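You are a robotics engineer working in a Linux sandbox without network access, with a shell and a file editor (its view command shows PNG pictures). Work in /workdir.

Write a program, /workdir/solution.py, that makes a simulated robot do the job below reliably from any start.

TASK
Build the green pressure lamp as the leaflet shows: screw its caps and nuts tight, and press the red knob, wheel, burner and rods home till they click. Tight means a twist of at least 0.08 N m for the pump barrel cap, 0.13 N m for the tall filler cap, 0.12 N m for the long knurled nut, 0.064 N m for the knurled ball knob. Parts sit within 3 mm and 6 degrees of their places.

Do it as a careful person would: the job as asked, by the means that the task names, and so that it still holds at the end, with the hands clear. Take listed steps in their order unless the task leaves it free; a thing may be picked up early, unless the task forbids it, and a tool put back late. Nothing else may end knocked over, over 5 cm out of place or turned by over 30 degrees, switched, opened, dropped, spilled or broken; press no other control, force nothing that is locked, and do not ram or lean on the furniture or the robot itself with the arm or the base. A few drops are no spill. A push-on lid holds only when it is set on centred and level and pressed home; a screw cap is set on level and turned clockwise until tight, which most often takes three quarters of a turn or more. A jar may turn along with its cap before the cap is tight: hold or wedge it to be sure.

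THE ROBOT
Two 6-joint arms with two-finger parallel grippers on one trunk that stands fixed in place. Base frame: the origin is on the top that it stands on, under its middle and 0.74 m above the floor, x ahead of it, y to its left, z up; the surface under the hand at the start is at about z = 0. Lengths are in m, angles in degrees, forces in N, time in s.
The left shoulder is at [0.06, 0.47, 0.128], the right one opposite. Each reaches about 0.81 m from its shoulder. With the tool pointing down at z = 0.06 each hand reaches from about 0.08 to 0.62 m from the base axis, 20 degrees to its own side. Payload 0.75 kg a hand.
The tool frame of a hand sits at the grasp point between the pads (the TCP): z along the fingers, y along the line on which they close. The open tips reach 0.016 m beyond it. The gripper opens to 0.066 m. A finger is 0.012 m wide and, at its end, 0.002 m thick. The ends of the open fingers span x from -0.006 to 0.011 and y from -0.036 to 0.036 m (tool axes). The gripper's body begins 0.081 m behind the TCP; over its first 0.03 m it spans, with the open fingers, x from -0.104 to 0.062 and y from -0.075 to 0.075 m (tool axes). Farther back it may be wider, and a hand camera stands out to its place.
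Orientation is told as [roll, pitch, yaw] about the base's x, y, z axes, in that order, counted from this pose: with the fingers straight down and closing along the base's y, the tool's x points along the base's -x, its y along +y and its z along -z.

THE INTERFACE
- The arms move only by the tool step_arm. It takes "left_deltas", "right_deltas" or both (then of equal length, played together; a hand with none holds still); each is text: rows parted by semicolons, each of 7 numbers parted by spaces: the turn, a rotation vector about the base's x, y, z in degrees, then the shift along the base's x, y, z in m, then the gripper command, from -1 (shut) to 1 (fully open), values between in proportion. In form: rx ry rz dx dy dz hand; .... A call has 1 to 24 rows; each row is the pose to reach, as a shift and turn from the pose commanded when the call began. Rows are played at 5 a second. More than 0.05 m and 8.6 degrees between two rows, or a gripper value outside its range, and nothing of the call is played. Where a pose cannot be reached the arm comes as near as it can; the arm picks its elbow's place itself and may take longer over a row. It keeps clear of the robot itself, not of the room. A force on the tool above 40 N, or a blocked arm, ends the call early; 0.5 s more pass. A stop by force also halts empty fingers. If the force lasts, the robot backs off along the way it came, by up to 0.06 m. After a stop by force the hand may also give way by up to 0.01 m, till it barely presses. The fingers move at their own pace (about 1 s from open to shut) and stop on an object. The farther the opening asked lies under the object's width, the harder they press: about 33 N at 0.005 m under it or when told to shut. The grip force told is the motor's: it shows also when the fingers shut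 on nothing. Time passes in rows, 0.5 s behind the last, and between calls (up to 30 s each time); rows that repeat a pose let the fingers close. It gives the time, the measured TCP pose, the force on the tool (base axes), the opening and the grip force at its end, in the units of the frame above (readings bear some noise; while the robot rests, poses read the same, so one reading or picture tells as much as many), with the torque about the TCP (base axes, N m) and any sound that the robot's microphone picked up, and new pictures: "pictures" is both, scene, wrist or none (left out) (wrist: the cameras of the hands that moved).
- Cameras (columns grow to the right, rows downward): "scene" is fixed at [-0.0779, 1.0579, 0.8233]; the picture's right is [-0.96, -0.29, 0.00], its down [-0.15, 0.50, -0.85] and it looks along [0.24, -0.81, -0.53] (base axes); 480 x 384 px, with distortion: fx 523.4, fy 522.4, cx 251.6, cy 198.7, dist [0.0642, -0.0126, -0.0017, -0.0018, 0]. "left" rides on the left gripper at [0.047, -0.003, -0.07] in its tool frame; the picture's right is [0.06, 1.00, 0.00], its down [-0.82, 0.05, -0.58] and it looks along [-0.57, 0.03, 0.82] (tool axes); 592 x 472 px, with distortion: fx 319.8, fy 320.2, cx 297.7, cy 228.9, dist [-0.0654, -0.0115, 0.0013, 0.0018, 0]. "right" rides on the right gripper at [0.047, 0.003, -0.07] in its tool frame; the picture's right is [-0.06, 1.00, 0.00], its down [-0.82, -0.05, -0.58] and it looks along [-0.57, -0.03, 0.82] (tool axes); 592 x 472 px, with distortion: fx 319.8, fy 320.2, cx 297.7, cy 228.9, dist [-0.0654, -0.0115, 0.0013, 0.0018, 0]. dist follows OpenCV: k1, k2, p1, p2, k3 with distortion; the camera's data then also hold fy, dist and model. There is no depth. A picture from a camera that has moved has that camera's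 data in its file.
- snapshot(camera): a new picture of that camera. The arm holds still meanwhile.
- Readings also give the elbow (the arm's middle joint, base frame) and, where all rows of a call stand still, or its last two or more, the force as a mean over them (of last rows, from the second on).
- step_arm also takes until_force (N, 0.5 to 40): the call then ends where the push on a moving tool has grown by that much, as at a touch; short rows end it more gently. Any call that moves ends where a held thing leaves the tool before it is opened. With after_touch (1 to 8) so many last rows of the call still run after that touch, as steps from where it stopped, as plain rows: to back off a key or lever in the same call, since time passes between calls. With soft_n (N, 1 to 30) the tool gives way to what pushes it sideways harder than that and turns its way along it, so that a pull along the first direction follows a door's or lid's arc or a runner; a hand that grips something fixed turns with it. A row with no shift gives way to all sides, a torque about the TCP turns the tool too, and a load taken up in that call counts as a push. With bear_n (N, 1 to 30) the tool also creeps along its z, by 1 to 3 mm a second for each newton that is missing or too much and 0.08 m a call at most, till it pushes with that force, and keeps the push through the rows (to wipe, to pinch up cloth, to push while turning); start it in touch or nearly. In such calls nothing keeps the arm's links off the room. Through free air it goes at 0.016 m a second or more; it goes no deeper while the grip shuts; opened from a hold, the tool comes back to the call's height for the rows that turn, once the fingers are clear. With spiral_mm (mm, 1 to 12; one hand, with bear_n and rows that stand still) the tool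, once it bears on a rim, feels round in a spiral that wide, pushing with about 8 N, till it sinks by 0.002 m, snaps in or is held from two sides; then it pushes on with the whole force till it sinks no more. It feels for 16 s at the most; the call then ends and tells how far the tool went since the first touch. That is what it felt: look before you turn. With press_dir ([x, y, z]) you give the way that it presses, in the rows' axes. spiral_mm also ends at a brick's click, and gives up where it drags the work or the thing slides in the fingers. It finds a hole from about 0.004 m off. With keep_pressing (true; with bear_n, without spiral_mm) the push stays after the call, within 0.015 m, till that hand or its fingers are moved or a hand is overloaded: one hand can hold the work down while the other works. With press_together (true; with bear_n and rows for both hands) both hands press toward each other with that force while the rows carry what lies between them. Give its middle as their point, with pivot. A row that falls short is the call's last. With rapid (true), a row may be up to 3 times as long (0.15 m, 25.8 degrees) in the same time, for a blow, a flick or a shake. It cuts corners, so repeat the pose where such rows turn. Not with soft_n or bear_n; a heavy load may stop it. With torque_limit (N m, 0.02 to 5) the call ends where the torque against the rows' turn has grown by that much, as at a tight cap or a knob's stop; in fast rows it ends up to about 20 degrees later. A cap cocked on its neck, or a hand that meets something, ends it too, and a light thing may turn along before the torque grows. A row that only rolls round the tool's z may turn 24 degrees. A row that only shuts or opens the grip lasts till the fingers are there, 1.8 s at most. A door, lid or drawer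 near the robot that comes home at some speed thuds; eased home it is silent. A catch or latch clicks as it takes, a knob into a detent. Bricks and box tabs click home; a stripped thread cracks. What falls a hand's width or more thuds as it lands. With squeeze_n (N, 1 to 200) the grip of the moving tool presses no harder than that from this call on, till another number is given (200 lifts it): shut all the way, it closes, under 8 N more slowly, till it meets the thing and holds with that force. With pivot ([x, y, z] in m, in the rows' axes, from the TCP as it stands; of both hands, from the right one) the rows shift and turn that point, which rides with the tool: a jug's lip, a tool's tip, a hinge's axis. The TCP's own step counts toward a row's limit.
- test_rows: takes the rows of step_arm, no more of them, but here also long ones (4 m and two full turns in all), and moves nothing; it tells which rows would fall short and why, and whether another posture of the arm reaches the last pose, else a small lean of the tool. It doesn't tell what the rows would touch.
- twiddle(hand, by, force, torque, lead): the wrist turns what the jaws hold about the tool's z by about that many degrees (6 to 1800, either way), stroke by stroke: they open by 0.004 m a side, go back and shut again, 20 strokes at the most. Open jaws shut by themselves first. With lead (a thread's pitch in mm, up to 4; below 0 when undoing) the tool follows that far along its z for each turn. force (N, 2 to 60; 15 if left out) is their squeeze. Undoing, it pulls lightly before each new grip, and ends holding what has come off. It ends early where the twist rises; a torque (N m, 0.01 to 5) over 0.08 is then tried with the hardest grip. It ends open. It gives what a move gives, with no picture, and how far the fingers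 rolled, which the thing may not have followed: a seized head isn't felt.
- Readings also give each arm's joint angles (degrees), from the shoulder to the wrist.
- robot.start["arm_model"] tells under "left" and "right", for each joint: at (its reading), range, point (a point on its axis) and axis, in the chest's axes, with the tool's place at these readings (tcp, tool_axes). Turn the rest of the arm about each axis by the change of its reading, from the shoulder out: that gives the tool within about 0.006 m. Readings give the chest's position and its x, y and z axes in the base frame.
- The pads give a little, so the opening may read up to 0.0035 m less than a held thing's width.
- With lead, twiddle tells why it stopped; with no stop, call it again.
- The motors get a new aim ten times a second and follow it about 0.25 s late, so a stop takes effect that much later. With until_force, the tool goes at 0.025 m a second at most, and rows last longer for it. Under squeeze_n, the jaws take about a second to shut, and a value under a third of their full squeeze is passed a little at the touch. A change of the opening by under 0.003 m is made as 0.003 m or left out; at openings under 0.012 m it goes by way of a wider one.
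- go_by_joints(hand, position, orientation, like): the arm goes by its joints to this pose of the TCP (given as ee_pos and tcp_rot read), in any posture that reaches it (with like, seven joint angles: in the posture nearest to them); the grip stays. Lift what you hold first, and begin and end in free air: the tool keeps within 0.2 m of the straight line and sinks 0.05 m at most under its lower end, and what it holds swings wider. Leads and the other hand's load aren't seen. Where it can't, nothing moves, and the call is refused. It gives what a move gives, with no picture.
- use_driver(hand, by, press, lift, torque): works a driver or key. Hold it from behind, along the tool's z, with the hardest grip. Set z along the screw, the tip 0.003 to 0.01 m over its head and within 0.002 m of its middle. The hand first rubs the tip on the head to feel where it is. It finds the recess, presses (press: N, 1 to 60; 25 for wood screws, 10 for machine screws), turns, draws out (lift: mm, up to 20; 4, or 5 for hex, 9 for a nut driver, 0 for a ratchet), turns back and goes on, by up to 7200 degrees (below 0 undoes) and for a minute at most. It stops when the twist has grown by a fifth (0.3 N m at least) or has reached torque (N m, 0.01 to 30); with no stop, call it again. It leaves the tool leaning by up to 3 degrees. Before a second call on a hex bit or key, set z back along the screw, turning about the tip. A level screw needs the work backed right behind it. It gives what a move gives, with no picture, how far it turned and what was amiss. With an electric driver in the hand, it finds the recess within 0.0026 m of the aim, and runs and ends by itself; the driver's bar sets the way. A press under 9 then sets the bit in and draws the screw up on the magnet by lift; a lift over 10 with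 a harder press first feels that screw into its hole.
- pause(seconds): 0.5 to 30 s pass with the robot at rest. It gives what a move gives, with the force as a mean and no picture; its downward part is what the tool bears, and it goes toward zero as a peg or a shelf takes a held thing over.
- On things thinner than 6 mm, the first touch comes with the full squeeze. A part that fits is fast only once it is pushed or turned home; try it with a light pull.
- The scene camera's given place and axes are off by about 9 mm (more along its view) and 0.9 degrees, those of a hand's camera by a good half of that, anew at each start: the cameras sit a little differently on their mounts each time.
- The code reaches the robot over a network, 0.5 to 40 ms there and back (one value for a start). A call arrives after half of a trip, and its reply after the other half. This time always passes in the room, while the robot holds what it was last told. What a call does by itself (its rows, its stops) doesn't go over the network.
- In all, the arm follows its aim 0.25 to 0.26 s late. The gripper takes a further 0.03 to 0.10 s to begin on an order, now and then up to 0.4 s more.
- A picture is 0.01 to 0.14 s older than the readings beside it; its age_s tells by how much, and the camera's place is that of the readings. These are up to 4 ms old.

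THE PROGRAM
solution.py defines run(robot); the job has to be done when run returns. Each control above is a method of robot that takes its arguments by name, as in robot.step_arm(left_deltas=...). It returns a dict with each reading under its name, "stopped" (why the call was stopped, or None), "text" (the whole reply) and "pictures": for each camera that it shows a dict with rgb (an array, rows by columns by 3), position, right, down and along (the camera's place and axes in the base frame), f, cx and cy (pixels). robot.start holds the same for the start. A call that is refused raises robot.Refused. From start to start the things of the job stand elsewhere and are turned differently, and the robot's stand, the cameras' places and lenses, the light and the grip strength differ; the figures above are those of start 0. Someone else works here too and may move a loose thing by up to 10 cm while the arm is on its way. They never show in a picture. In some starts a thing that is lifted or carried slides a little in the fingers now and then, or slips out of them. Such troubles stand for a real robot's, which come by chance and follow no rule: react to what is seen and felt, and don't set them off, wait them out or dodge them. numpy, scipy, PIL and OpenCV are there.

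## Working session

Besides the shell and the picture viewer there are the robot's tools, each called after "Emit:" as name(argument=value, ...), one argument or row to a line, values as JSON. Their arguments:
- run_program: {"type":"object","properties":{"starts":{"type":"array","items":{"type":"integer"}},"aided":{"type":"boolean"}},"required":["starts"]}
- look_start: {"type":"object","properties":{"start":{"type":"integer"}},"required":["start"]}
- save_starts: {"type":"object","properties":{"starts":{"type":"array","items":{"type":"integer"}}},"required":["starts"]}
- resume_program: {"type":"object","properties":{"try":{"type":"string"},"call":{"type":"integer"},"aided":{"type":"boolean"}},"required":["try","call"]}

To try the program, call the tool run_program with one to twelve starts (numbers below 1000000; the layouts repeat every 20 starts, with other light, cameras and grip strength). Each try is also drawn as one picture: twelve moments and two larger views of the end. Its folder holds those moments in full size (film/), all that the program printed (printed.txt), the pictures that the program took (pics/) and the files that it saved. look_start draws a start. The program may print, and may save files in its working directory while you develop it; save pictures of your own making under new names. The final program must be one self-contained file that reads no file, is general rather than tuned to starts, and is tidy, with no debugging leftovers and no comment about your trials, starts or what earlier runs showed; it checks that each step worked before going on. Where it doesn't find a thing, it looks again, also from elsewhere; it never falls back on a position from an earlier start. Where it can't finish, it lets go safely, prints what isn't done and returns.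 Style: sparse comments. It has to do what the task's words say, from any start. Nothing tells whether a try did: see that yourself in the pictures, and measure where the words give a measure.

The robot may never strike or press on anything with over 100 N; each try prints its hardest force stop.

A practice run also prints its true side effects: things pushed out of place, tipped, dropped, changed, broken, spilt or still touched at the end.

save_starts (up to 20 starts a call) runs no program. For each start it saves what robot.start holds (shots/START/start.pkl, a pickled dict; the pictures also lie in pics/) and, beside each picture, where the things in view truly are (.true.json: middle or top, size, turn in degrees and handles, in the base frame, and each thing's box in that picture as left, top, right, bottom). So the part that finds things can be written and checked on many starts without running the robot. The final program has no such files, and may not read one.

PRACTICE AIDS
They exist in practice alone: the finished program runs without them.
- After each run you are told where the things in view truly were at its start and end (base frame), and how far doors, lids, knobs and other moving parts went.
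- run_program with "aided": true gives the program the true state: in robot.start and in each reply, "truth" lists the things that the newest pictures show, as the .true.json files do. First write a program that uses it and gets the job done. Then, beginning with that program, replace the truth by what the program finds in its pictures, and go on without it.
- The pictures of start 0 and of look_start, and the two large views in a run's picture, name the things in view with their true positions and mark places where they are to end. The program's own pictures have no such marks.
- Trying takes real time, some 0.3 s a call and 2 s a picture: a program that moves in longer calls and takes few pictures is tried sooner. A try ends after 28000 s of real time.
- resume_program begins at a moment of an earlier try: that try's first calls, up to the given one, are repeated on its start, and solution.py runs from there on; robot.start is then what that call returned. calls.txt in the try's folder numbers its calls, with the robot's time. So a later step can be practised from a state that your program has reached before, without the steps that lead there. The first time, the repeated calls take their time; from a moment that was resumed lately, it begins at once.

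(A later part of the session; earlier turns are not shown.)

```bash
cd /workdir/dev; cat pa_hands.py pb_job.py
```

```text
# ---------------------------------------------------------------- handling

GIVE = 1 / np.array([60, 265, 300, 15, 45, 15])


def slippage(arm, shift, turn):
    """How a held part may have slid and swung between the pads."""
    L = lever(PAD - arm.held.local[:3, 3])
    return L @ spread(shift * np.array([1, 0.1, 1]), turn * np.array([0.25, 1, 0.15])) @ L.T


def observe(arm, part, near, far, shove=0):
    """Looks at a part with both cameras; the tank may have been shoved by some millimetres."""
    world = arm.world
    views = [world.snap(arm.other), world.snap(arm)]
    if shove:
        world.jostle(shove)
        track(views, world.things['tank'], spread(0, 0), spread([7, 7, 0], [0, 0, 6]))
    for view in views:
        view.placed = world.register(view)
    if part is arm.held:
        world.fit(views[:1], arm.fingers, 0.45, spread(0.2, 0.2))
    found = track(views, part, near, far)
    say('   observe', part.name, found, pose(part.T), 'local', pose(part.local))  #D
    return found


def check_load(arm, grip, scale=0.3, swings=()):
    """Finds how the part lies in the fingers; it may have swung by some of the angles."""
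    world, part = arm.world, arm.held
    if not grip.holds(arm):
        raise Trouble(f'the {part.name} has slipped out')
    if observe(arm, part, slippage(arm, scale, 1.5 * scale), slippage(arm, 5, 10)) or not len(swings):
        return
    views, known = [arm.other.view, arm.view], [t for t in world.things.values() if t is not part]
    ghosts = [part.at(arm.T @ frame(PAD, rot(Y * angle)) @ shifted(part.local, -PAD)) for angle in swings]
    shares = [share * count / (count + 10) for share, count in (polish(g, views, known, spread(3, 5)) for g in ghosts)]
    say('   swings', np.array(shares))  #D
    if max(shares) > enough(part.name):
        part.local = inv(arm.T) @ ghosts[np.argmax(shares)].T
        track(views, part, slippage(arm, 1.5, 3) + spread(0.5, 1), slippage(arm, 5, 10))


def approach(arm, grip, part, grasp, seated=False):
    """Brings the open fingers round the part."""
    travel(arm, arm.solve(shifted(part.T @ grasp, headroom(grip, part) * Z)), min(grip.width + 2 * PLAY, OPEN))
    view, far = look(arm), spread([6, 6, 0.5], np.array([2, 2, 8]) + 5 * np.abs(part.T[:3, 2]))
    if not seated and not track([view], part, spread([0.7, 0.7, 0.2], 0.7), far):
        arm.world.lose(part)
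        raise Trouble(f'the {part.name} is not where it was')
    line(arm, shifted(part.T @ grasp, 15 * MM * Z))
    track([look(arm)], part, spread(0.2, 0.2), spread([1, 1, 0.3], 0.5) if seated else spread([2, 2, 0.3], 1))
    steer(arm, shifted(part.T @ grasp, 10 * MM * Z), PAD, 2, 3 * MM)
    goal = shifted(part.T @ grasp, -1.2 * MM * Z)
    if lower(arm, goal, PAD) > 3.5 * MM:
        raise Trouble(f'the fingers do not get round the {part.name}')
    if arm.force[2] < 7:
        steer(arm, goal, PAD, 2)
    say('   at grasp', pose(inv(part.T @ grasp) @ arm.T))  #D


def close(arm, grip, part):
    arm.grip(0)
    say('   gripped', 'opening %.1f' % (arm.opening / MM), arm.force)  #D
    if grip.width and not grip.holds(arm):
        raise Trouble(f'the {part.name} is not between the fingers')


def unthread(world, step):
    """How far the part has to rise to be clear of the lamp."""
    d = world.things[step.name].T[:3, 3] - step.place.pose(world)[:3, 3]
    return max(step.place.lift(world) - d[2], 0) * (norm(d[:2]) < 15 * MM)


def take(arm, step, part, grasp):
    """Grips the part and lifts it."""
    approach(arm, step.grip, part, grasp)
    close(arm, step.grip, part)
    local, rise = inv(arm.T) @ part.T, max(headroom(step.grip, part), unthread(arm.world, step))
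    arm.held, part.firm = part, False
    part.local = shifted(local, -Y * apply(local, apply(grasp, PAD))[1])
    arm.world.put(part.name, part.local, slippage(arm, 1, 2) + spread(0.3, 0.7), arm)
    line(arm, shifted(arm.T, rise * Z), 8 * MM)


def relax(arm):
    """Takes the push out of the joints."""
    arm.send([chain(arm.q + arm.lag(arm.q)[0])[0]])
    arm.slack = np.zeros(6)


def release(arm, grip, host):
    part = arm.held
    relax(arm)
    T = part.T
    arm.grip(grip.width + 1.5 * PLAY)
    arm.held = None
    arm.world.put(part.name, inv(host.T) @ T, spread(1, 2), host)


def bring(arm, grip, place, falls):
    """Takes the held part through its gates and down to its place."""
    world, part = arm.world, arm.held

    def over(height):
        R = place.pose(world, part)[:3, :3]
        return frame(apply(world.things[guide].T, point) + (height - mouth) * Z, R) @ inv(part.local)

    def tip():
        return apply(part.local, mouth * Z)

    for k, (mouth, guide, point) in enumerate(place.gates):
        for height in (9 * MM, 4.5 * MM):
            if above(arm, over(height), tip()) > -1.5 * MM or not k:
                if k:
                    lower(arm, over(height), tip())
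                else:
                    line(arm, over(np.clip(above(arm, over(0), tip()), height, height + 3 * MM)), 8 * MM)
                steer(arm, over(height), tip(), 2, 2 * MM)
                check_load(arm, grip)
        room, last = place.heights(world)[k], k == len(place.gates) - 1
        for attempt in range(6):
            aside = heading(2.4 * attempt) * 0.45 * MM * max(attempt - 1, 0) ** 0.7
            steer(arm, shifted(over(2 * MM), aside), tip())
            say('   gate', k, pose(part.T), 'off', (apply(arm.T, tip()) - apply(over(0), tip())) / MM)  #D
            short = lower(arm, shifted(over(-room - 6 * MM if last else -3 * MM), aside), tip()) - 6 * MM * last
            say('   down', pose(part.T), 'short %.1f' % (short / MM), arm.force)  #D
            if short < (min(0.5 * room, 3 * MM) if last else 1.5 * MM) + 3 * MM * falls:
                break
            relax(arm)
            world.jostle(1)
            line(arm, shifted(arm.T, (5 * MM - above(arm, over(0), tip())) * Z), 6 * MM)
            check_load(arm, grip, 1)
        else:
            raise Trouble(f'the {part.name} does not go on')
    world.jostle(0.7)


def move(world, step, plan):
    """Takes the part, unless it is in hand already, and puts it at the plan's place."""
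    arm, grip, part, swings = plan.arm, step.grip, world.things[step.name], np.arange(-60, 61, 10) * DEG

    def post_watcher():
        gates = plan.place.heights(world)
        stages = [shifted(plan.target, h * Z) for h in (gates[-1] + 6 * MM, gates[0] * (len(gates) > 1))]
        postures = column(arm, plan.target @ plan.grasp, plan.lift) + column(arm, part.T @ plan.grasp, headroom(grip, part))
        watch(arm.other, part, stages, plan.grasp, grip.width, postures)

    post_watcher()
    if arm.held is None:
        take(arm, step, part, plan.grasp)
        check_load(arm, grip, 1, swings)
    for _ in range(3):
        slid = gap(inv(part.local), plan.grasp)
        if norm(slid[:3]) > 5 * MM or norm(slid[3:]) > 8 * DEG:
            plan = choose(world, step)
            post_watcher()
        before = part.local
        travel(arm, arm.solve(shifted(plan.target, plan.lift * Z) @ inv(part.local)))
        check_load(arm, grip, 1, swings)
        if norm(gap(inv(part.local), inv(before))[:3]) < 4 * MM:
            break
    falls = step.falls and plan.place is step.place
    bring(arm, grip, plan.place, falls)
    release(arm, grip, world.things[plan.place.host])
    if falls:
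        part.local = shifted(part.local, -step.offset(world)[1] * Z)
    withdraw(arm)
    part.firm = observe(arm, part, spread(0.3, 0.5), spread([4, 4, 2 + 5 * falls], 4))


# ---------------------------------------------------------------- pressing and screwing

STIFF, FIRM, SPARE = 0.07, 0.1, 0.085


def get_hold(world, grip, part, turning):
    """Brings the arm that suits best round a part that rests in its place. Gives it, its grasp and its stroke."""
    choices, pad = [], AXLE if turning else PAD
    for arm in world.arms:
        cost, Q = reaches(arm, grip, part, pad)
        cost, angle = sweeps(cost + 3 * (LEANS != 0)[:, None, None], Q) if turning else (
            cost + np.abs(LEANS)[:, None, None] / (15 * DEG), np.zeros(cost.shape))
        k = np.unravel_index(cost.argmin(), cost.shape)
        say('  hold', arm.side, 'cost %.1f lean %.0f turn %.0f angle %.0f' % (cost[k], LEANS[k[0]] / DEG, k[2] * 15, angle[k] / DEG), Q[k] / DEG)  #D
        choices.append((cost[k], arm, grasps(grip, pad)[k], angle[k]))
    cost, arm, grasp, angle = min(choices, key=lambda choice: choice[0])
    if not np.isfinite(cost):
        raise Trouble(f'neither arm can get at the {part.name}')
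    postures = [arm.solve(part.T @ frame(R=rot(-Z * a)) @ grasp) for a in np.linspace(0, angle, 7)]
    watch(arm.other, part, [part.T], grasp, grip.width, postures + column(arm, part.T @ grasp, headroom(grip, part)))
    approach(arm, grip, part, grasp, True)
    return arm, grasp, angle


def press(world, step):
    """Pushes the part down, ever harder, until it clicks."""
    part, grip = world.things[step.name], step.ledge
    arm, grasp, _ = get_hold(world, grip, part, False)
    close(arm, grip, part)
    lower(arm, shifted(part.T @ grasp, -8 * MM * Z), PAD)
    middle, play = arm.lag(arm.q)
    lead, start = middle - np.sign(arm.J[2]) * play * [0, 1, 1, 0, 0, 0], arm.T
    for force in range(6, 50, 3):
        arm.send([chain(arm.q + lead - force * GIVE * arm.J[2])[0]])
        say('     press', force, (apply(arm.T, PAD) - apply(start, PAD)) / MM, arm.force, (angles(arm.command) - arm.q) / DEG, world.sounds)  #D
        if world.clicked() or norm(arm.force) > 35 or norm(apply(arm.T, PAD) - apply(start, PAD)) > 14 * MM:
            break
    relax(arm)
    arm.grip(grip.width + 1.5 * PLAY)
    withdraw(arm)
    step.settle(world, step.deeper * (not world.clicked()))
    observe(arm, part, spread([0.3, 0.3, 1], 1), spread(1, 2), 1.5)
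    if not world.clicked():
        raise Trouble(f'the {part.name} does not click')


class Stroke:
    """One turn of the hand about a cap's upright axis, with the last joint alone where the tool stands upright."""

    def __init__(self, arm, axis):
        self.arm, self.axis, self.start, self.q = arm, axis, arm.T, arm.q
        self.straight, self.angle = arm.T[2, 2] < -0.995, 0.0

    def turned(self):
        return self.arm.q[5] - self.q[5] if self.straight else -rotvec(self.arm.T[:3, :3] @ self.start[:3, :3].T)[2]

    def twist(self):
        """The torque that the hand turns with, beyond its joints' friction."""
        return -self.arm.moment @ self.arm.reading[:3, 2] - 0.05 if self.straight else self.arm.moment[2] - 0.13

    def to(self, angle, pace=8 * DEG, **options):
        """Turns clockwise to an angle from the start; returns whether the hand was let through."""
        arm = self.arm
        turns = np.linspace(self.angle, angle, 2 + int(abs(angle - self.angle) / pace))
        if self.straight:
            free = arm.send([arm.command @ frame(R=rot(Z * (a - self.angle))) for a in turns[1:]], **options)
        else:
            turns = np.linspace(self.angle, angle, 3 + int(abs(angle - self.angle) / (2.5 * DEG)))
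            Q = arm.solve(np.array([frame(self.axis, rot(-Z * a)) @ shifted(self.start, -self.axis) for a in turns]))
            if not np.isfinite(Q).all():
                raise Trouble(f'the {arm.side} arm cannot turn that far')
            free = arm.follow(Q + np.linspace(arm.q - Q[0], 0, len(Q)), pace=min(pace, 7.5 * DEG), **options)
        self.angle = angle if free else self.turned()
        say('     turn', free, '%.1f %.1f' % (self.angle / DEG, self.turned() / DEG), apply(arm.T, AXLE) / MM, arm.force, 'twist %.2f op %.1f' % (self.twist(), arm.opening / MM), truly())  #D
        return free

    def tighten(self, angle, pace, twist, stiff):
        """Turns fast while the cap runs freely, then in small steps until it bears well over the twist or the fingers
        slide on it. Returns the most that it bore."""
        last, most, slow, strained = 0.0, 0.0, 5 * stiff, 0
        while self.angle < angle + (5 if slow else -1) * DEG and strained < 8 and most < twist + SPARE:
            if slow:
                self.to(self.angle + 1.5 * DEG)
            elif not self.to(min(self.angle + 16 * pace, angle), pace, torque_limit=0.11):
                slow = 6
            last, most = self.twist(), max(most, (last + self.twist()) / 2)
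            slow = max(slow - 1, 4 * (last > STIFF))
            strained += most > max(twist, FIRM)
        return most


def screw(world, step):
    """Turns the part clockwise, stroke by stroke, until it is down and bears its twist."""
    part, tank, grip = world.things[step.name], world.things['tank'], step.grip
    arm, grasp, angle = get_hold(world, grip, part, True)
    borne, held = 0.0, 0
    for _ in range(int(10 * 2 * np.pi / angle)):
        close(arm, grip, part)
        world.fixed.add(step.name)
        stroke, low = Stroke(arm, part.T[:3, 3]), step.offset(world)[1] < 1.4 * MM
        borne = stroke.tighten(angle, (4 if low else 14) * DEG, step.twist, borne > STIFF)
        held += borne > max(step.twist, FIRM)
        tight = held == 3 or borne > step.twist + SPARE
        relax(arm)
        arm.grip(grip.width + 1.5 * PLAY)
        observe(arm, part, spread([0.2, 0.2, 0.8], [0.3, 0.3, 0]), spread([1, 1, 2], [1, 1, 0]), 1 + (borne > STIFF))
        step.settle(world, step.deeper)
        say('   stroke', tight, 'borne %.2f' % borne, pose(part.local), 'tank', pose(tank.T))  #D
        if tight:
            break
        stroke.to(0, 22 * DEG)
        # The tank creeps along with the cap; gripping a little to one side draws it back.
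        back = np.cross(part.T[:3, 3] - tank.T[:3, 3], Z) * np.clip(rotvec(tank.T[:3, :3])[2] / 4, -DEG, DEG)
        steer(arm, shifted(part.T @ grasp, back - 1 * MM * Z), AXLE, 3)
    withdraw(arm)
    observe(arm, part, spread(0.5, 0.5), spread([1, 1, 2], 1))
    if not tight or step.offset(world)[1] > 2 * MM:
        raise Trouble(f'the {part.name} is not tight')


# ---------------------------------------------------------------- the job

TRIES = 10


def free_hand(arm, step):
    """Gets the hand out of whatever it was at. What it holds is put down at a station, or else right where it is."""
    world, part, grip = arm.world, arm.held, step.grip
    relax(arm)
    if part is not None and grip.holds(arm):
        try:
            line(arm, shifted(arm.T, (unthread(world, step) + 1 * MM) * Z), 8 * MM)
            return move(world, step, choose(world, step, direct=False))
        except Trouble:
            if arm.held is not None and grip.holds(arm):
                lower(arm, shifted(arm.T, -arm.T[2, 3] * Z), PAD)
                release(arm, grip, world.board)
    if arm.held is not None:
        arm.held = None
        world.lose(part)
    if arm.hand < -0.99:
        arm.grip(arm.opening + 1.5 * PLAY)
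    if Room(arm).margins(arm.q[None], arm.opening)[0] < 0.7 * WIDE:
        withdraw(arm)


def set_in(world, step):
    """Takes the part a stage nearer to its place; returns whether it rests there."""
    if step.name not in world.things:
        seek(world, step)
    part = world.things[step.name]
    if not part.firm or (part.T[2, 2] < 0.9 and part.parent is None):
        inspect(world, part)
    if step.rests(world):
        return True
    move(world, step, choose(world, step))
    part.firm = part.firm and (step.rests(world) or part.parent is world.board)
    return part.firm and step.rests(world)


def advance(world, step):
    """Does the next thing for this part; returns whether the part is done."""
    if step.ledge and world.clicked() and step.name in world.things:
        world.fixed.add(step.name)
    if step.name not in world.fixed and not set_in(world, step):
        return False
    step.settle(world, step.deeper)
    if step.twist:
        screw(world, step)
    elif step.ledge and not world.clicked():
        press(world, step)
    step.settle(world, 0)
    return True


def build_in(world, step):
    world.sounds.clear()
    world.setbacks = 0
    for _ in range(TRIES):
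        try:
            if advance(world, step):
                return True
        except world.troubles as trouble:
            print(f'{step.name}: {trouble}')
            say('TROUBLE', trouble, '' if isinstance(trouble, Trouble) else traceback.format_exc())  #D
            world.setbacks += 1
            world.kit[step.name].firm = False
            for arm in sorted(world.arms, key=lambda arm: arm.held is None):
                with contextlib.suppress(*world.troubles):
                    free_hand(arm, step)
    return False


def run(robot):
    world, todo = World(robot), list(STEPS)
    try:
        survey(world)
        while todo and build_in(world, todo[0]):
            todo.pop(0)
    except world.troubles as trouble:
        print(trouble)
    for arm in world.arms:
        with contextlib.suppress(*world.troubles):
            park(arm)
    print('Not done: ' + ', '.join(step.name for step in todo) if todo else 'The lamp is built.')
```

```bash
cd /workdir/dev; cat p5_world.py p8_survey.py
```

```text
# ---------------------------------------------------------------- the filter

RANDOM = np.random.default_rng(1)


def explore(J, offsets, merit, S, reach):
    """The pose change that best matches the edges, by rounds of ever finer random trials."""
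    k = RANDOM.permutation(len(J))[:260]
    J, s, inverse = J[k], np.arange(-reach - 4, reach + 5), np.linalg.inv(S)
    trials = RANDOM.normal(size=(150 * reach, len(S))) @ np.linalg.cholesky(S).T
    trials[0] = 0
    for width in np.geomspace(max(reach / 7, 1.5), 1.0, 3 + reach // 8):
        table = (merit[k, None] * np.exp(-0.5 * ((s[:, None] - offsets[k, None]) / width) ** 2)).max(2)
        table[:, [0, -1]] = table.mean(1, keepdims=True) / 2
        table = np.log(1 + table / (table.mean(1, keepdims=True) + 0.1))
        at = np.clip(trials @ J.T + reach + 4.5, 0, len(s) - 1).astype(int)
        score = table[np.arange(len(k)), at].sum(1) * min(0.5, 50 / len(k))
        score -= 0.5 * (trials @ inverse * trials).sum(1)
        best = trials[np.argsort(-score)[:40]]
        scatter = np.linalg.cholesky(np.linalg.inv(4 * inverse + J.T @ J / len(k) / (0.6 * width) ** 2))
        trials = np.r_[best, np.repeat(best, 20, 0) + RANDOM.normal(size=(800, len(S))) @ scatter.T]
    return best[0]


def match(J, offsets, merit, S, z0, d):
    """Draws the change d to the nearest edges; z0 is how far the prior's middle lies behind."""
    for sigma in np.geomspace(1.4, 0.6, 7):
        w = merit * np.exp(-0.5 * ((offsets - (J @ d)[:, None]) / sigma) ** 2)
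        w = w / (w.sum(1, keepdims=True) + 0.15)
        H = (J.T * w.sum(1)) @ J / (2 * sigma) ** 2
        pull = np.linalg.solve(np.eye(len(S)) + H @ S, J.T @ (w * offsets).sum(1) / (2 * sigma) ** 2 + H @ z0)
        d = S @ pull - z0
    return d, pull, H, w.sum(1)


class World:
    """Both arms' errors and all parts' poses, in one Kalman filter that is fed with edges."""

    def __init__(self, robot):
        self.robot, self.members, self.P, self.sounds = robot, [], np.zeros((0, 0)), []
        self.troubles = Trouble, robot.Refused, ValueError, np.linalg.LinAlgError
        self.last_seen, self.fixed, self.setbacks = {}, set(), 0
        self.arms = [Arm(self, side, robot.start) for side in ('left', 'right')]
        self.left, self.right = self.arms
        self.left.other, self.right.other = self.right, self.left
        for arm in self.arms:
            arm.correct(arm.errors, np.r_[-0.335, 0.055, np.zeros(28)])
            self.enrol(arm, arm.UNKNOWN)
        self.loosen(50, 1.5)
        self.board = Thing('board', SHAPES['board'])
        self.kit = {name: Thing(name, SHAPES[name.rstrip(' 1234')]) for name in ('tank', *PARTS)}
        self.things = {'board': self.board}

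    def call(self, control, **arguments):
        reply = self.listen(getattr(self.robot, control)(**arguments))
        for arm in self.arms:
            arm.read(reply)
            keep, k = np.exp(-arm.travel / 0.6), np.arange(len(self.P))[arm.slot][arm.DRIFT]
            self.P[k] *= keep
            self.P[:, k] *= keep
            self.P[np.ix_(k, k)] += (1 - keep ** 2) * arm.WANDER
            arm.correct(np.r_[arm.errors[:-6], keep * arm.errors[-6:]], 0)
        return reply

    def listen(self, reply):
        self.sounds += [line for line in reply['text'].splitlines() if line.startswith('heard')]
        return reply

    def clicked(self):
        return any(word in sound for sound in self.sounds for word in ('snap', 'click'))

    def enrol(self, member, cov):
        member.slot = slice(len(self.P), len(self.P) + len(cov))
        self.members.append(member)
        self.P = block_diag(self.P, cov)

    def loosen(self, shift, turn):
        """Allows for the board having slid."""
        A = np.zeros((len(self.P), 6))
        for arm in self.arms:
            A[arm.slot][arm.BASE] = lever(-arm.base[:3, 3])
        self.P += A @ spread([shift, shift, 0], [0, 0, turn]) @ A.T

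    def put(self, name, local, cov, parent=None):
        """Enters a part afresh."""
        thing = self.things[name] = self.kit[name]
        if thing.slot is None:
            self.enrol(thing, cov)
        thing.local, thing.parent = local, parent
        self.P[thing.slot], self.P[:, thing.slot] = 0, 0
        self.P[thing.slot, thing.slot] = cov
        return thing

    def lose(self, thing):
        thing.local, thing.parent = self.things.pop(thing.name).T, None
        self.last_seen[thing.name] = thing.T

    def update(self, H, miss, noise):
        gain = self.P @ H.T @ np.linalg.inv(H @ self.P @ H.T + noise)
        for member in self.members:
            member.correct(member.state(), (gain @ miss)[member.slot])
        self.P = self.P - gain @ H @ self.P

    def blur(self, thing, cov):
        self.P[thing.slot, thing.slot] += cov

    def jostle(self, shift):
        """Allows for the tank having turned and slid between its cleats, and the board with it."""
        self.blur(self.things['tank'], spread([shift, shift, 0], [0, 0, shift]))
        self.loosen(0.3 * shift, 0.05 * shift)

    def save(self):
        return self.P.copy(), [member.state() for member in self.members]

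    def load(self, saved):
        self.P = saved[0].copy()
        for member, state in zip(self.members, saved[1]):
            member.correct(state, np.zeros(len(self.P))[member.slot])

    def scene(self, eye):
        return [*self.things.values(), *self.left.fingers, *self.right.fingers, *eye.other.bulk(eye.other.q, 0)[2:]]

    def snap(self, arm):
        reply = self.listen(self.robot.snapshot(camera=arm.side))
        arm.view = view = View(reply['pictures'][arm.side], arm.camera(), arm.wood)
        view.arm, view.placed, arm.wood = arm, True, view.wood
        return view

    def stamp(self, view):
        """Notes where the camera and the hands are now thought to have been for the picture."""
        arm, other = view.arm, view.arm.other
        view.T, view.hands = arm.camera(), arm.bulk(arm.q, arm.opening)[:2] + other.bulk(other.q, other.opening)

    def stack(self, host):
        """A thing with all that stands firm on it."""
        return [host] + [t for t in self.things.values() if t.parent is host and t.firm]

    def register(self, view, things=None, need=0.43):
        """Fits the picture to what stands firm, with growing allowance for a shoved lamp and for the arm's errors."""
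        things = things or [t for t in self.things.values() if t.firm]
        best = before = self.save()
        most = 0.85 * need
        for shove, doubt in ((0, 0), (6, 0), (1, 0.1), (2, 0.2), (4, 0.4), (4, 0.4), (7, 0.7)):
            self.load(before)
            self.P[view.arm.slot, view.arm.slot] += doubt ** 2 * view.arm.UNKNOWN
            self.loosen(20 * doubt, 2 * doubt)
            self.jostle(shove)
            if shove and not doubt:
                self.fit([view], self.stack(self.things['tank']))
            share = self.fit([view], things) - (0.15 * need + 0.1 * doubt) * (shove > 0)
            if share > most:
                best, most = self.save(), share
            if most > need or shove and best is not before:
                break
        self.load(best)
        self.stamp(view)
        return best is not before

    def fit(self, views, things, need=0.0, floor=spread(0.1, 0.1)):
        """Fits the things' edges to the pictures. Returns the share that matched; under need, nothing changes."""
        n, before = len(self.P), self.save()
        dx, share = np.zeros(n), 0.0
        for turn in range(4):
            blocks, A, seen = [], [], []
            for view in views:
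                view.T, eye = view.arm.camera(), view.arm.camera_sway(n)
                edges = Edges(view, things, self.scene(view.arm), 6.0 if len(things) > 2 else 4.0)
                seen += [(view, edges)] * (len(edges.P) > 0)
                for i in np.unique(edges.owner):
                    P, g = edges.P[edges.owner == i], edges.push[edges.owner == i]
                    blocks.append(np.c_[g, np.cross(P - P.mean(0), g)])
                    A.append(lever(-P.mean(0)) @ (things[i].sway(n) - eye))
            if sum(len(block) for block in blocks) < 12:
                share = 0.0
                break
            J, A = block_diag(*blocks), np.vstack(A)
            S, z0 = A @ self.P @ A.T + np.kron(np.eye(len(blocks)), floor), A @ dx
            if turn == 0:
                doubt = np.percentile(np.sqrt(((J @ S) * J).sum(1)), 90)
            reach = int(np.clip(2.5 * doubt + 2.5, 3, 45))
            offsets, merit = (np.vstack(v) for v in zip(*[crossings(*pair, reach, 3 if reach < 10 else 6) for pair in seen]))
            d = np.zeros(len(S))
            if doubt > 1.3:
                near = np.linalg.inv(np.linalg.inv(S) + (turn > 0) * J.T @ J / len(J) / (0.5 * doubt) ** 2)
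                d = explore(J, offsets, merit, near, reach)
            d, pull, H, hits = match(J, offsets, merit, S, z0, d)
            dx, share = self.P @ A.T @ pull, hits.mean()
            for member, state in zip(self.members, before[1]):
                member.correct(state, dx[member.slot])
            doubt = min(doubt, np.percentile(np.abs(J @ d), 90)) / 4
            if doubt < 0.5:
                break
        if share <= need:
            self.load(before)
        else:
            K = self.P @ A.T
            self.P = self.P - K @ np.linalg.solve(np.eye(len(S)) + H @ S, H @ K.T)
            self.P = (self.P + self.P.T) / 2
        for view in views:
            self.stamp(view)
        self.count = [len(edges.P) for _, edges in seen]  #D
        return share


# ---------------------------------------------------------------- looking round

SURVEY = [('left', (-30, 170), -30, 65), ('left', (0, 260), -80, 55), ('left', (-150, -40), -80, 55),
          ('right', (-140, -110), 70, 65), ('right', (-160, -240), 100, 70), ('right', (-20, -150), 100, 65),
          ('right', (40, -160), 30, 62), ('right', (110, -300), 0, 58), ('right', (-30, -320), 20, 70),
          ('right', (-50, -320), -40, 60), ('right', (40, -350), -50, 65)]


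def look(arm):
    """Takes a picture and places it by what stands firm."""
    view = arm.world.snap(arm)
    view.placed = arm.world.register(view)
    return view


def get_bearings(world):
    tank, views = world.put('tank', spot(0, 0, BOARD_TOP), spread([0.7, 0.7, 0.1], [0.1, 0.1, 1])), []
    for arm, side in ((world.left, 1), (world.right, -1)):
        for way, slope in ((-60, 55), (-40, 62), (-80, 50), (-55, 68)):
            aim(arm, np.array([0, 0.04 * side, 0.06]), way * side, slope, 0.3)
            view = world.snap(arm)
            any(world.fit([view], arm.fingers, 0.6, spread(0.3, 0.3)) > 0.6 for _ in range(3))
            before = world.save()
            lock(world, view, 100)
            if world.register(view, [world.board, tank], 0.47):
                views.append(view)
                break
            world.load(before)
        else:
            raise Trouble('the tank is not to be seen')
    return views


def survey(world):
    """Finds the board, both arms' errors and the parts."""
    views = get_bearings(world)
    for name, T in HOMES.items():
        if name not in ZONES:
            world.put(name, T, spread([0.7, 0.7, 0.1], [0.5, 0.5, 1]))
    for side, at, way, slope in SURVEY:
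        arm = getattr(world, side)
        aim(arm, np.r_[at, 15] * MM, way, slope, 0.3)
        views.append(look(arm))
    for _ in range(2):
        find(world, {name: zone for name, zone in ZONES.items() if name not in world.things}, views)


def by_nearness(world, point):
    return sorted(world.arms, key=lambda arm: norm(arm.base[:2, 3] - point[:2]))


def seek(world, step):
    """Looks for a part where it was seen last, and then ever farther from there."""
    name, seat = step.name, step.place.pose(world)
    last = world.last_seen.get(name, frame(np.r_[np.mean(ZONES.get(name, np.zeros((2, 2))), 0) * MM, 0]))
    start, views = last[:2, 3] / MM, []
    tiles = sorted(itertools.product((-220, -20, 160), range(-400, 401, 200)), key=lambda at: norm(at - start))
    for at, half in [(start, 130), *[(tile, 110) for tile in tiles]]:
        target = np.r_[at, 15] * MM
        for turn in (-50, 50, 0):
            for arm in by_nearness(world, target):
                out = target - arm.base[:3, 3]
                with contextlib.suppress(Trouble):
                    aim(arm, target, np.arctan2(out[1], out[0]) / DEG + turn, 62, 0.28)
                    views.append(look(arm))
                    break
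        find(world, {name: np.add(at, [[-half], [half]])}, views[-6:], True, [last, seat])
        if name in world.things:
            world.things[name].firm = False
            return
    raise Trouble(f'the {name} is nowhere to be seen')


def wide_hole(view, part, known, height):
    """The evidence that the nut's end at this height has the wide hole, not the narrow one; 0 where it is unseen."""
    P = apply(part.T, [r * MM * heading(a) + height * Z for r in (4.7, 8.2) for a in np.arange(12) * np.pi / 6])
    eye, uv = view.T[:3, 3], view.project(P)
    seen = view.within(uv) & (cast([part, *known, *view.hands], eye, unit(P - eye))[0] > norm(P - eye, axis=1) - 0.5 * MM)
    inner, outer = view.tones(view.sample(view.rgb, uv[None])[0])[:, 0].reshape(2, -1)
    return (unit(eye - P[0]) @ part.T[:3, 2]) ** 2 * (ramp(outer - inner, 0.1, 0.6) * seen.reshape(2, -1).all(0)).mean()


def which_way(part, views, known):
    """Fits a part to the pictures, also end over end. Gives the better pose, its match and how clearly it is better."""
    ghosts = [part.at(part.T @ frame(part.middle, R) @ frame(-part.middle)) for R in (np.eye(3), rot(X * np.pi))]
    ghosts = ghosts[:1 if part.name in LARGE else 2]
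    shares, counts = np.array([polish(ghost, views, known, spread(2, 5)) for ghost in ghosts]).T
    merits = (shares - 0.3) * counts / max(counts.mean(), 1) + 0.03 * np.array([ghost.T[2, 2] for ghost in ghosts])
    if part.name == 'nut':
        merits += [sum(wide_hole(view, ghost, known, 0) - wide_hole(view, ghost, known, 2 * part.middle[2])
                       for view in views) for ghost in ghosts]
    say('  inspect', part.name, shares, counts, merits, pose(ghosts[merits.argmax()].T))  #D
    return ghosts[merits.argmax()].T, shares.max(), np.ptp(merits) if part.name == 'nut' else 1


def inspect(world, part):
    """Looks closely at a part from two sides or more, and makes out which end is which."""
    views, axis, known = [], part.T[:3, 2], [t for t in world.things.values() if t is not part]
    middle, outline = apply(part.T, part.middle), apply(part.T, part.outline)

    def suits(i):
        eye = middle - far[i] * lines[i]
        return (cast(known, eye, unit(outline - eye))[0] > norm(outline - eye, axis=1) - 2 * MM).mean() > clear

    for clear, arm in itertools.product((0.85, 0.85, 0.5, 0.1), by_nearness(world, middle)):
        Q, lines, far, roll = sights(arm, middle, np.array([0.13, 0.18, 0.24]) + part.sizes.max(), (28, 40, 52, 64))
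        cost = 4 * np.abs(np.abs(lines @ axis) - 0.72) + 6 * far + 0.2 * np.abs(roll)
        for view in views:
            cost += 5 * np.maximum(lines @ unit(middle - view.T[:3, 3]) - 0.6, 0)
        with contextlib.suppress(Trouble):
            visit(arm, Q, cost, suits)
            views.append(look(arm))
        T, share, lead = which_way(part, views, known)
        if len(views) > 1 and (lead > 0.5 or share < enough(part.name) - 0.08):
            break
    if share < enough(part.name) - 0.08:
        world.lose(part)
        raise Trouble(f'the {part.name} is not where it was')
    host = world.things['tank'] if middle[2] > 0.07 else world.board
    if len(part.shapes) == 1 and abs(T[2, 2]) < 0.9:
        T = T @ spot(0, 0, 0, np.arctan2(T[2, 1], T[2, 0]) / DEG)
    world.put(part.name, inv(host.T) @ T, spread(0.7, 1.5), host).firm = True
```

```bash
cd /workdir/dev; cat p6_find.py p3_view.py
```

```text
# ---------------------------------------------------------------- finding things

class Chart:
    """A picture made ready for searching: undistorted maps of edges by direction, of colours and of what is hidden."""

    HALF = np.array([330, 264])
    COARSE = 4

    def __init__(self, view, known):
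        self.view = view
        grid = np.stack(np.meshgrid(*[np.arange(-h, h, dtype=np.float32) for h in self.HALF]), -1)
        rgb = view.sample(view.rgb, grid)
        coarse = grid[2::self.COARSE, 2::self.COARSE]
        depth, stuff, _ = (v.reshape(coarse.shape[:2]) for v in cast(known + view.hands, view.T[:3, 3], view.rays(coarse.reshape(-1, 2))))
        blind = cv2.dilate((np.isin(stuff, (FINGER, BODY)) | ~view.within(coarse)).astype(np.uint8), np.ones((3, 3)))
        self.depth = np.pad(np.where(blind, 0, depth)[1:-1, 1:-1], 1)
        tones = rgb @ OPPONENT.T
        gx, gy = (cv2.Sobel(tones, -1, *d) / 4 for d in ((1, 0), (0, 1)))
        xx, xy, yy = (gx * gx).sum(2), (gx * gy).sum(2), (gy * gy).sum(2)
        power = (xx + yy) / (2 * cv2.blur(tones[..., 0], (5, 5)) + 80) ** 2
        strength, angle = power / (power + 0.06 ** 2), np.arctan2(2 * xy, xx - yy)
        self.edges = []
        for a in np.arange(8) * np.pi / 4:
            edge = cv2.dilate(strength * np.maximum(np.cos(angle - np.float32(a)), 0) ** 2, np.ones((3, 3)))
            self.edges.append((100 * (cv2.blur(edge, (3, 3)) - 0.5 * cv2.blur(edge, (21, 21)))).astype(np.int8))
        self.edges = np.array(self.edges)
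        tones = view.tones(cv2.blur(rgb, (3, 3)))
        self.colours = np.array([(100 * evidence(stuff, tones)).astype(np.int8) for stuff in range(ANY + 1)])

    def at(self, uv):
        u, v = (np.clip(uv[..., k] + self.HALF[k] + 0.5, 0, 2 * self.HALF[k] - 1).astype(np.int32) for k in (0, 1))
        return v, u

    def tint(self, stuff, P):
        """The evidence for the stuff at the points, 0 where they cannot be seen."""
        v, u = self.at(self.view.project(P))
        seen = self.depth[v // self.COARSE, u // self.COARSE] > norm(P - self.view.T[:3, 3], axis=-1) - 12 * MM
        return self.colours[stuff, v, u] * seen / 100

    def scores(self, thing, shifts, step=6.0, inset=2.5):
        """For each shift of the thing: the sums of edge and of colour evidence, and the number of points seen."""
        view = self.view
        edges = Edges(view, [thing], [thing], step, whole=True)
        P = edges.P.astype(np.float32) + shifts[:, None].astype(np.float32)
        uv = view.project(P)
        v, u = self.at(uv)
        seen = self.depth[v // self.COARSE, u // self.COARSE] > norm(P - view.T[:3, 3], axis=2) - 12 * MM
        way = np.round(np.arctan2(*edges.normal.T[::-1]) / (np.pi / 8)).astype(int) % 8
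        colour = 0
        for side, stuff, other in zip((-inset, inset), edges.stuff, edges.stuff[::-1]):
            there = self.at(uv + side * edges.normal)
            colour = colour + np.where(stuff == GREY, -0.5 * np.maximum(self.colours[(other, *there)], 0),
                                       self.colours[(stuff, *there)])
        return np.array([(self.edges[way, v, u] * seen).sum(1) / 100, (colour * seen).sum(1) / 100, seen.sum(1)])


def square(half, pitch):
    s = np.arange(-half, half + pitch / 2, pitch) * MM
    return np.array([(x, y, 0) for x in s for y in s])


def lock(world, view, half):
    """Finds the tank within half millimetres of where it is thought to be, and the board from there."""
    tank, arm = world.things['tank'], view.arm
    chart, shifts = Chart(view, []), square(half, 4)
    _, colour, seen = chart.scores(tank, shifts, 14.0, 7.0)
    shift = shifts[np.argmax(colour / (seen + 60))]
    middle = tank.T[:3, 3] + 0.06 * Z
    g = view.slopes((middle + shift)[None])[0]
    H = np.c_[g, np.cross(middle + shift, g)] @ -arm.camera_sway(len(world.P))
    world.update(H, g @ shift, 7 ** 2 * np.eye(2))


def polish(thing, views, known, S):
    """Fits one part to several pictures; returns the share of its edges that matched, and their number."""
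    start, hits = thing.local, np.zeros(0)
    for reach in (9, 4, 3):
        seen = [(view, Edges(view, [thing], [thing, *known, *view.hands], 3.5)) for view in views]
        seen = [(view, edges) for view, edges in seen if len(edges.P)]
        if not seen:
            return 0.0, 0
        centre = apply(thing.T, thing.cloud.mean(0))
        J = np.vstack([np.c_[e.push, np.cross(e.P - centre, e.push)] for _, e in seen])
        offsets, merit = (np.vstack(v) for v in zip(*[crossings(view, e, reach) for view, e in seen]))
        L = lever(centre - thing.T[:3, 3])
        z0 = np.linalg.solve(L, gap(thing.local, start))
        d, _, _, hits = match(J, offsets, merit, S, z0, explore(J, offsets, merit, S, reach) if reach > 4 else np.zeros(6))
        thing.local = nudge(thing.local, L @ d)
    return hits.mean(), len(hits)


def attitudes(part, fallen):
    """The turns in which a part may stand, or lie."""
    if part.name == 'burner':
        return [rot(Z * yaw) @ rot(Y * 72 * DEG) @ rot(Z * roll * DEG) for yaw in np.arange(40) * 9 * DEG
                for roll in ((150, 180, 210, 0, 45, 90, 270, 315) if fallen else (150, 180, 210))]
    radius, height = np.ptp(part.cloud, axis=0)[1:] / (2, 1)
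    n = int(np.clip(height / (0.8 * MM), 24, 60))
    lying = [rot(Z * yaw) @ rot(Y * 90 * DEG) for yaw in np.arange(n) * 2 * np.pi / n]
    if not fallen:
        return lying[:n // 2] if part.name == 'nut' else [np.eye(3)]
    standing = [rot(Z * yaw * DEG) @ R for R in (np.eye(3), rot(X * np.pi))[:2 - (part.name in REVERSIBLE)]
                for yaw in (range(0, 360, 30) if len(part.shapes) > 1 else (0,))]
    return standing * int(height < 5 * radius) + lying * int(height > 0.85 * radius and part.name != 'hood')


def candidates(part, charts, known, zone, fallen, extra=()):
    """The poses in the zone (two corners) that best explain the pictures, as (share, number, pose)."""
    low, high = np.array(zone, float) * MM
    counts = np.ceil((high - low) / 0.11).astype(int)
    size, clutter = (high - low) / counts, cKDTree(np.vstack([apply(t.T, t.cloud) for t in known[1:]]))
    grid = np.array(list(itertools.product(*[np.arange(-s / 2, s / 2 + 2 * MM, 3 * MM) for s in size], [0.0])))
    stuff, rough = part.shapes[0].stuff[-2 if part.name == 'hood' else 2], []
    for tile in np.ndindex(*counts):
        centre = np.r_[low + (np.array(tile) + 0.5) * size, 0]
        level, sky = floor(centre + grid), centre + 30 * Z
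        top = np.maximum(30 - cast(known, sky, unit(grid - 30 * Z))[0], 0)
        ground = np.r_[(grid + level[:, None] * Z)[top < 0.06], (grid + top[:, None] * Z)[(top > 0.06) & fallen]]
        for R in attitudes(part, fallen):
            centre[2] = ((part.middle - part.cloud) @ R[2]).max()
            shifts = ground[clutter.query(centre + ground, distance_upper_bound=5 * MM)[0] > 5 * MM]
            if stuff in (BRASS, GREEN, RED, DARK):
                marks = (centre + shifts)[:, None] + min(4 * MM, centre[2] / 3) * np.array([X, -X, Y, -Y])
                shifts = shifts[sum(chart.tint(stuff, marks).mean(1) for chart in charts) > 0.3]
            if len(shifts):
                thing = part.at(frame(centre - R @ part.middle, R))
                edge, colour, seen = sum(chart.scores(thing, shifts) for chart in charts)
                score = (edge + 0.25 * colour) / (seen + 0.3 * seen.max() + 20)
                for _ in range(3):
                    k = score.argmax()
                    rough.append((score[k], centre + shifts[k], shifted(thing.local, shifts[k])))
                    score[norm(shifts - shifts[k], axis=1) < 15 * MM] = -9
    chosen = []
    for score, place, T in sorted(rough, key=lambda r: -r[0]):
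        near = [other for at, other in chosen if norm(place - at) < 10 * MM]
        new = all(T[:3, 2] @ other[:3, 2] < 0.8 for other in near) and len(near) < 1 + 2 * fallen
        if len(chosen) < 5 + 9 * fallen and score > 0 and new:
            chosen.append((place, T))
    loose = spread([3, 3, 2 + 2 * fallen], 10 if part.name == 'burner' else [3 + 3 * fallen, 3 + 3 * fallen, 8])
    ghosts = [part.at(T) for T in (*extra, *[T for _, T in chosen])]
    return [(*polish(ghost, [chart.view for chart in charts], known, loose), ghost.local) for ghost in ghosts]


def enough(name):
    """The share of a part's edges that has to match."""
    return 0.33 if name == 'burner' else 0.45


def find(world, zones, views, fallen=False, extra=()):
    """Enters the parts that the pictures show in their zones; the best match has first claim to a spot."""
    known, options = list(world.things.values()), []
    charts = [Chart(view, known) for view in views if view.placed]
    for name, zone in zones.items() if charts else ():
        middle = np.r_[np.mean(zone, 0) * MM, 0]
        near = sorted(charts, key=lambda chart: norm(chart.view.T[:3, 3] + 0.2 * chart.view.T[:3, 2] - middle))
        likely = [*extra, HOMES[name]] if name in HOMES else extra
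        for share, count, T in candidates(world.kit[name], near[:4 if name in LARGE or fallen else 9], known, zone,
                                          fallen, likely):
            options.append((share * count / (count + 6) - enough(name), name, T))
    say('  find', ' '.join('%s %.2f %s' % (name, merit, pose(T)) for merit, name, T in sorted(options, key=lambda o: -o[0])[:3]))  #D
    for merit, name, T in sorted(options, key=lambda option: -option[0]):
        others = cKDTree(np.vstack([apply(t.T, t.cloud) for t in world.things.values()][1:]))
        crowded = (others.query(apply(T, world.kit[name].outline))[0] < 3 * MM).mean() > (0.5 if fallen else 0.2)
        if merit > 0 and name not in world.things and not crowded:
            world.put(name, T, spread(1, 3))


def track(views, part, near, far):
    """Fits one part to pictures. It is taken to have moved far only where that explains them clearly better.
    Returns whether it was seen."""
    world, need = views[0].arm.world, enough(part.name)
    before = world.save()
    best, most = before, max(need - 0.15, 0.26)
    for cov, handicap in ((near, 0.0), (0.2 * far, 0.08), (far, 0.13)):
        world.load(before)
        world.blur(part, cov)
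        share = world.fit(views, world.stack(part)) - handicap
        if share > most:
            best, most = world.save(), share
        if most > need + 0.15:
            break
    world.load(best)
    return best is not before

# ---------------------------------------------------------------- pictures

class Thing:
    """A rigid body. Its pose is kept in the frame of what carries it: the board, a part or a hand."""

    def __init__(self, name, shapes, local=None, parent=None):
        self.name, self.shapes, self.parent, self.slot = name, shapes, parent, None
        self.local, self.firm = np.eye(4) if local is None else local, True
        self.middles = np.array([s.middle for s in shapes])
        self.sizes = np.array([s.size for s in shapes])
        self.cloud = np.vstack([s.cloud(5 * MM) for s in shapes])
        self.middle = (self.cloud.min(0) + self.cloud.max(0)) / 2 * Z
        self.outline = self.cloud[np.unique(np.round(self.cloud / (9 * MM)), axis=0, return_index=True)[1]]

    @property
    def T(self):
        return self.local if self.parent is None else self.parent.T @ self.local

    def at(self, T):
        """A copy that stands free at the pose T."""
        twin = copy.copy(self)
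        twin.local, twin.parent, twin.slot = T, None, None
        return twin

    def state(self):
        return self.local

    def correct(self, state, d):
        self.local = nudge(state, d)

    def sway(self, n):
        """How the thing moves in the board's frame as the filter's n numbers change."""
        A = np.zeros((6, n)) if self.parent is None else self.parent.sway(n)
        if self.slot is not None:
            A[:, self.slot] = carry(np.eye(4) if self.parent is None else self.parent.T) @ lever(self.local[:3, 3])
        return A


def cast(things, eye, rays, through=(GLASS,)):
    """Distance, stuff and owner of what each ray meets first."""
    depth, stuff, owner = np.full(len(rays), np.inf), np.full(len(rays), GREY), np.full(len(rays), -1)
    for i, thing in enumerate(things):
        T = thing.T
        o, d = apply(inv(T), eye), rays @ T[:3, :3]
        to = thing.middles - o
        along = to @ d.T
        near = ((to * to).sum(1) - thing.sizes ** 2)[:, None] < along * np.maximum(along, 0)
        for shape, mask in zip(thing.shapes, near):
            k = np.flatnonzero(mask)
            if len(k) and shape.stuff[0] not in through:
                t, m = shape.hit(o, d[k])
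                front = t < depth[k]
                depth[k[front]], stuff[k[front]], owner[k[front]] = t[front], m[front], i
    return depth, stuff, owner


def ramp(value, no, yes):
    return np.clip((value - no) * (2 / (yes - no)) - 1, -1, 1)


def evidence(stuff, tone):
    """From -1 to 1, how well tones (light, red and blue, against those of the board) suit the stuff."""
    light, red, blue = np.moveaxis(tone, -1, 0)
    if stuff == GREEN:
        return ramp(red, -0.25, -0.42)
    if stuff == BRASS:
        shine = np.minimum.reduce([ramp(light, 0, 0.2), ramp(red, -0.03, -0.09), ramp(blue + 1.2 * red, 0.1, -0.15)])
        return np.minimum(np.maximum(ramp(blue, -0.1, -0.27), shine), ramp(red, -0.75, -0.5))
    if stuff == RED:
        return ramp(red, 0.3, 0.55)
    if stuff in (DARK, FINGER):
        return np.minimum.reduce([ramp(light, -0.45, -0.75), ramp(blue, 0.03, 0.18), ramp(np.abs(red), 0.5, 0.35)])
    if stuff == WHITE:
        return np.minimum(ramp(light, -0.3, 0), ramp(blue, 0.1, 0.27))
    if stuff == MATT:
        return np.minimum(ramp(light, -1.1, -0.8), ramp(blue, 0.08, 0.24))
    if stuff == HOLE:
        return ramp(light, -0.7, -1.3)
    return np.zeros_like(light)


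class View:
    """One picture. Points in it are given in ideal pixels: undistorted, from the optical axis."""

    def __init__(self, picture, T, wood):
        self.T = T
        self.f, self.fy = picture['f'], picture.get('fy', picture['f'])
        self.centre = picture['cx'], picture['cy']
        self.dist = np.array(picture.get('dist', np.zeros(5)), float).tolist()
        self.rgb = cv2.GaussianBlur(np.asarray(picture['rgb'], np.float32), (0, 0), 0.6)
        self.wood = np.zeros(3, np.float32)
        tones = self.tones(self.rgb[::4, ::4]).reshape(-1, 3)
        tones = tones[(np.abs(tones - wood) < (0.5, 0.12, 0.13)).all(1)]
        self.wood = np.float32(wood) if len(tones) < 500 else np.median(tones, 0)

    def tones(self, rgb):
        return np.log(rgb + 6) @ np.float32([[1 / 3, 1, 0], [1 / 3, -1, -1], [1 / 3, 0, 1]]) - self.wood

    def pixels(self, uv):
        x, y = (np.asarray(uv[..., k] / self.f, np.float32).clip(-1.3, 1.3) for k in (0, 1))
        k1, k2, p1, p2, k3 = self.dist
        s = x * x + y * y
        radial = 1 + s * (k1 + s * (k2 + s * k3))
        return (self.centre[0] + self.f * (x * radial + 2 * p1 * x * y + p2 * (s + 2 * x * x)),
                self.centre[1] + self.fy * (y * radial + 2 * p2 * x * y + p1 * (s + 2 * y * y)))

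    def sample(self, image, uv):
        return cv2.remap(image, *self.pixels(uv), cv2.INTER_LINEAR, borderMode=cv2.BORDER_REPLICATE)

    def within(self, uv, margin=4):
        u, v = self.pixels(uv)
        h, w = self.rgb.shape[:2]
        return (u > margin) & (u < w - 1 - margin) & (v > margin) & (v < h - 1 - margin)

    def project(self, P):
        c = (P - self.T[:3, 3]) @ self.T[:3, :3]
        return self.f * c[..., :2] / np.maximum(c[..., 2:], 1e-4)

    def rays(self, uv):
        return unit(np.c_[uv, np.full(len(uv), self.f)]) @ self.T[:3, :3].T

    def slopes(self, P):
        """How the pixels of the points change as the points move: (n, 2, 3)."""
        c = (P - self.T[:3, 3]) @ self.T[:3, :3]
        J = np.zeros((len(P), 2, 3))
        J[:, 0, 0] = J[:, 1, 1] = 1
        J[:, :, 2] = -c[:, :2] / c[:, 2:]
        return self.f / c[:, 2, None, None] * J @ self.T[:3, :3].T


class Edges:
    """The points of the things' edges that a view should show, with the stuff on their two sides."""

    def __init__(self, view, things, scene, step=5.0, whole=False):
        eye = view.T[:3, 3]
        P, ways, owner, kind = [np.zeros((0, 3))], [np.zeros((0, 3))], [[]], [[]]
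        self.source = []
        for i, thing in enumerate(things):
            T = thing.T
            local, to = apply(inv(T), eye), apply(T, thing.middles) - eye
            far = norm(to, axis=1)
            for shape, d, ahead in zip(thing.shapes, far, to @ view.T[:3, 2]):
                if whole or ahead + shape.size > 0.6 * (d - shape.size):
                    tags, way = shape.edges(local, step * max(d, 0.06) / view.f)
                    self.source.append((thing, shape, tags))
                    P.append(apply(T, shape.points(tags)))
                    ways.append(way @ T[:3, :3].T)
                    owner.append(np.full(len(tags), i))
                    kind.append(np.full(len(tags), shape.stuff[0]))
        P, ways, owner, kind = np.vstack(P), np.vstack(ways), np.concatenate(owner), np.concatenate(kind)
        k = np.flatnonzero((whole | view.within(view.project(P))) & ((P - eye) @ view.T[:3, 2] > 0.02))
        k = k[cast(scene, eye, unit(P[k] - eye))[0] > norm(P[k] - eye, axis=1) - 0.8 * MM]
        uv, tangent = view.project(P[k]), unit(np.einsum('nij,nj->ni', view.slopes(P[k]), ways[k]))
        normal = tangent[:, ::-1] * [1, -1]
        depth, stuff, _ = (v.reshape(2, -1) for v in cast(scene, eye, view.rays(np.r_[uv - 1.6 * normal, uv + 1.6 * normal])))
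        keep = ((stuff == FINGER).any(0) == (kind[k] == FINGER)) & ~np.isin(stuff, (FINGER, DARK, BODY)).all(0)
        self.index = k[keep]
        self.P, self.owner = P[self.index], owner[self.index].astype(int)
        self.uv, self.normal, self.stuff = uv[keep], normal[keep], stuff[:, keep]
        self.push = np.einsum('ni,nij->nj', self.normal, view.slopes(self.P))


OPPONENT = np.array([[0.33, 0.34, 0.33], [1.1, -1.1, 0], [0.5, 0.5, -1.0]], np.float32)


def crossings(view, edges, reach, count=3):
    """Offsets along the normals at which the picture has edges, and how well each suits."""
    s = np.arange(-reach - 2, reach + 3.0)
    rgb = view.sample(view.rgb, edges.uv[:, None] + s[:, None] * edges.normal[:, None])
    line, tones = rgb @ OPPONENT.T, view.tones(rgb)
    step = norm(line[:, 2:] - line[:, :-2], axis=2)
    a, b, c = step[:, :-2], step[:, 1:-1], step[:, 2:]
    contrast = b / (line[:, :-4, 0] + line[:, 4:, 0] + 80)
    merit = ((b >= a) & (b > c)) * contrast ** 2 / (contrast ** 2 + 0.06 ** 2)
    for stuff in set(edges.stuff.ravel()) & {GREEN, BRASS, RED, DARK, FINGER, MATT}:
        for own, other, near, far in ((0, 1, np.s_[:-4], np.s_[4:]), (1, 0, np.s_[4:], np.s_[:-4])):
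            k = np.flatnonzero(edges.stuff[own] == stuff)
            suits = evidence(stuff, tones[k])
            alone = np.isin(edges.stuff[other, k], (GREY, WOOD))[:, None]
            merit[k] *= (1 + 0.75 * np.minimum(suits[:, near], 0)) * (1 - 0.5 * alone * np.maximum(suits[:, far], 0))
    offset = s[2:-2] + 0.5 * (a - c) / np.minimum(a - 2 * b + c, -1e-6)
    best = np.argsort(-merit * (1 - 0.5 * np.abs(s[2:-2]) / reach), 1)[:, :count]
    merit = np.take_along_axis(merit, best, 1)
    return np.where(merit > 0, np.take_along_axis(offset, best, 1), 0), merit
```

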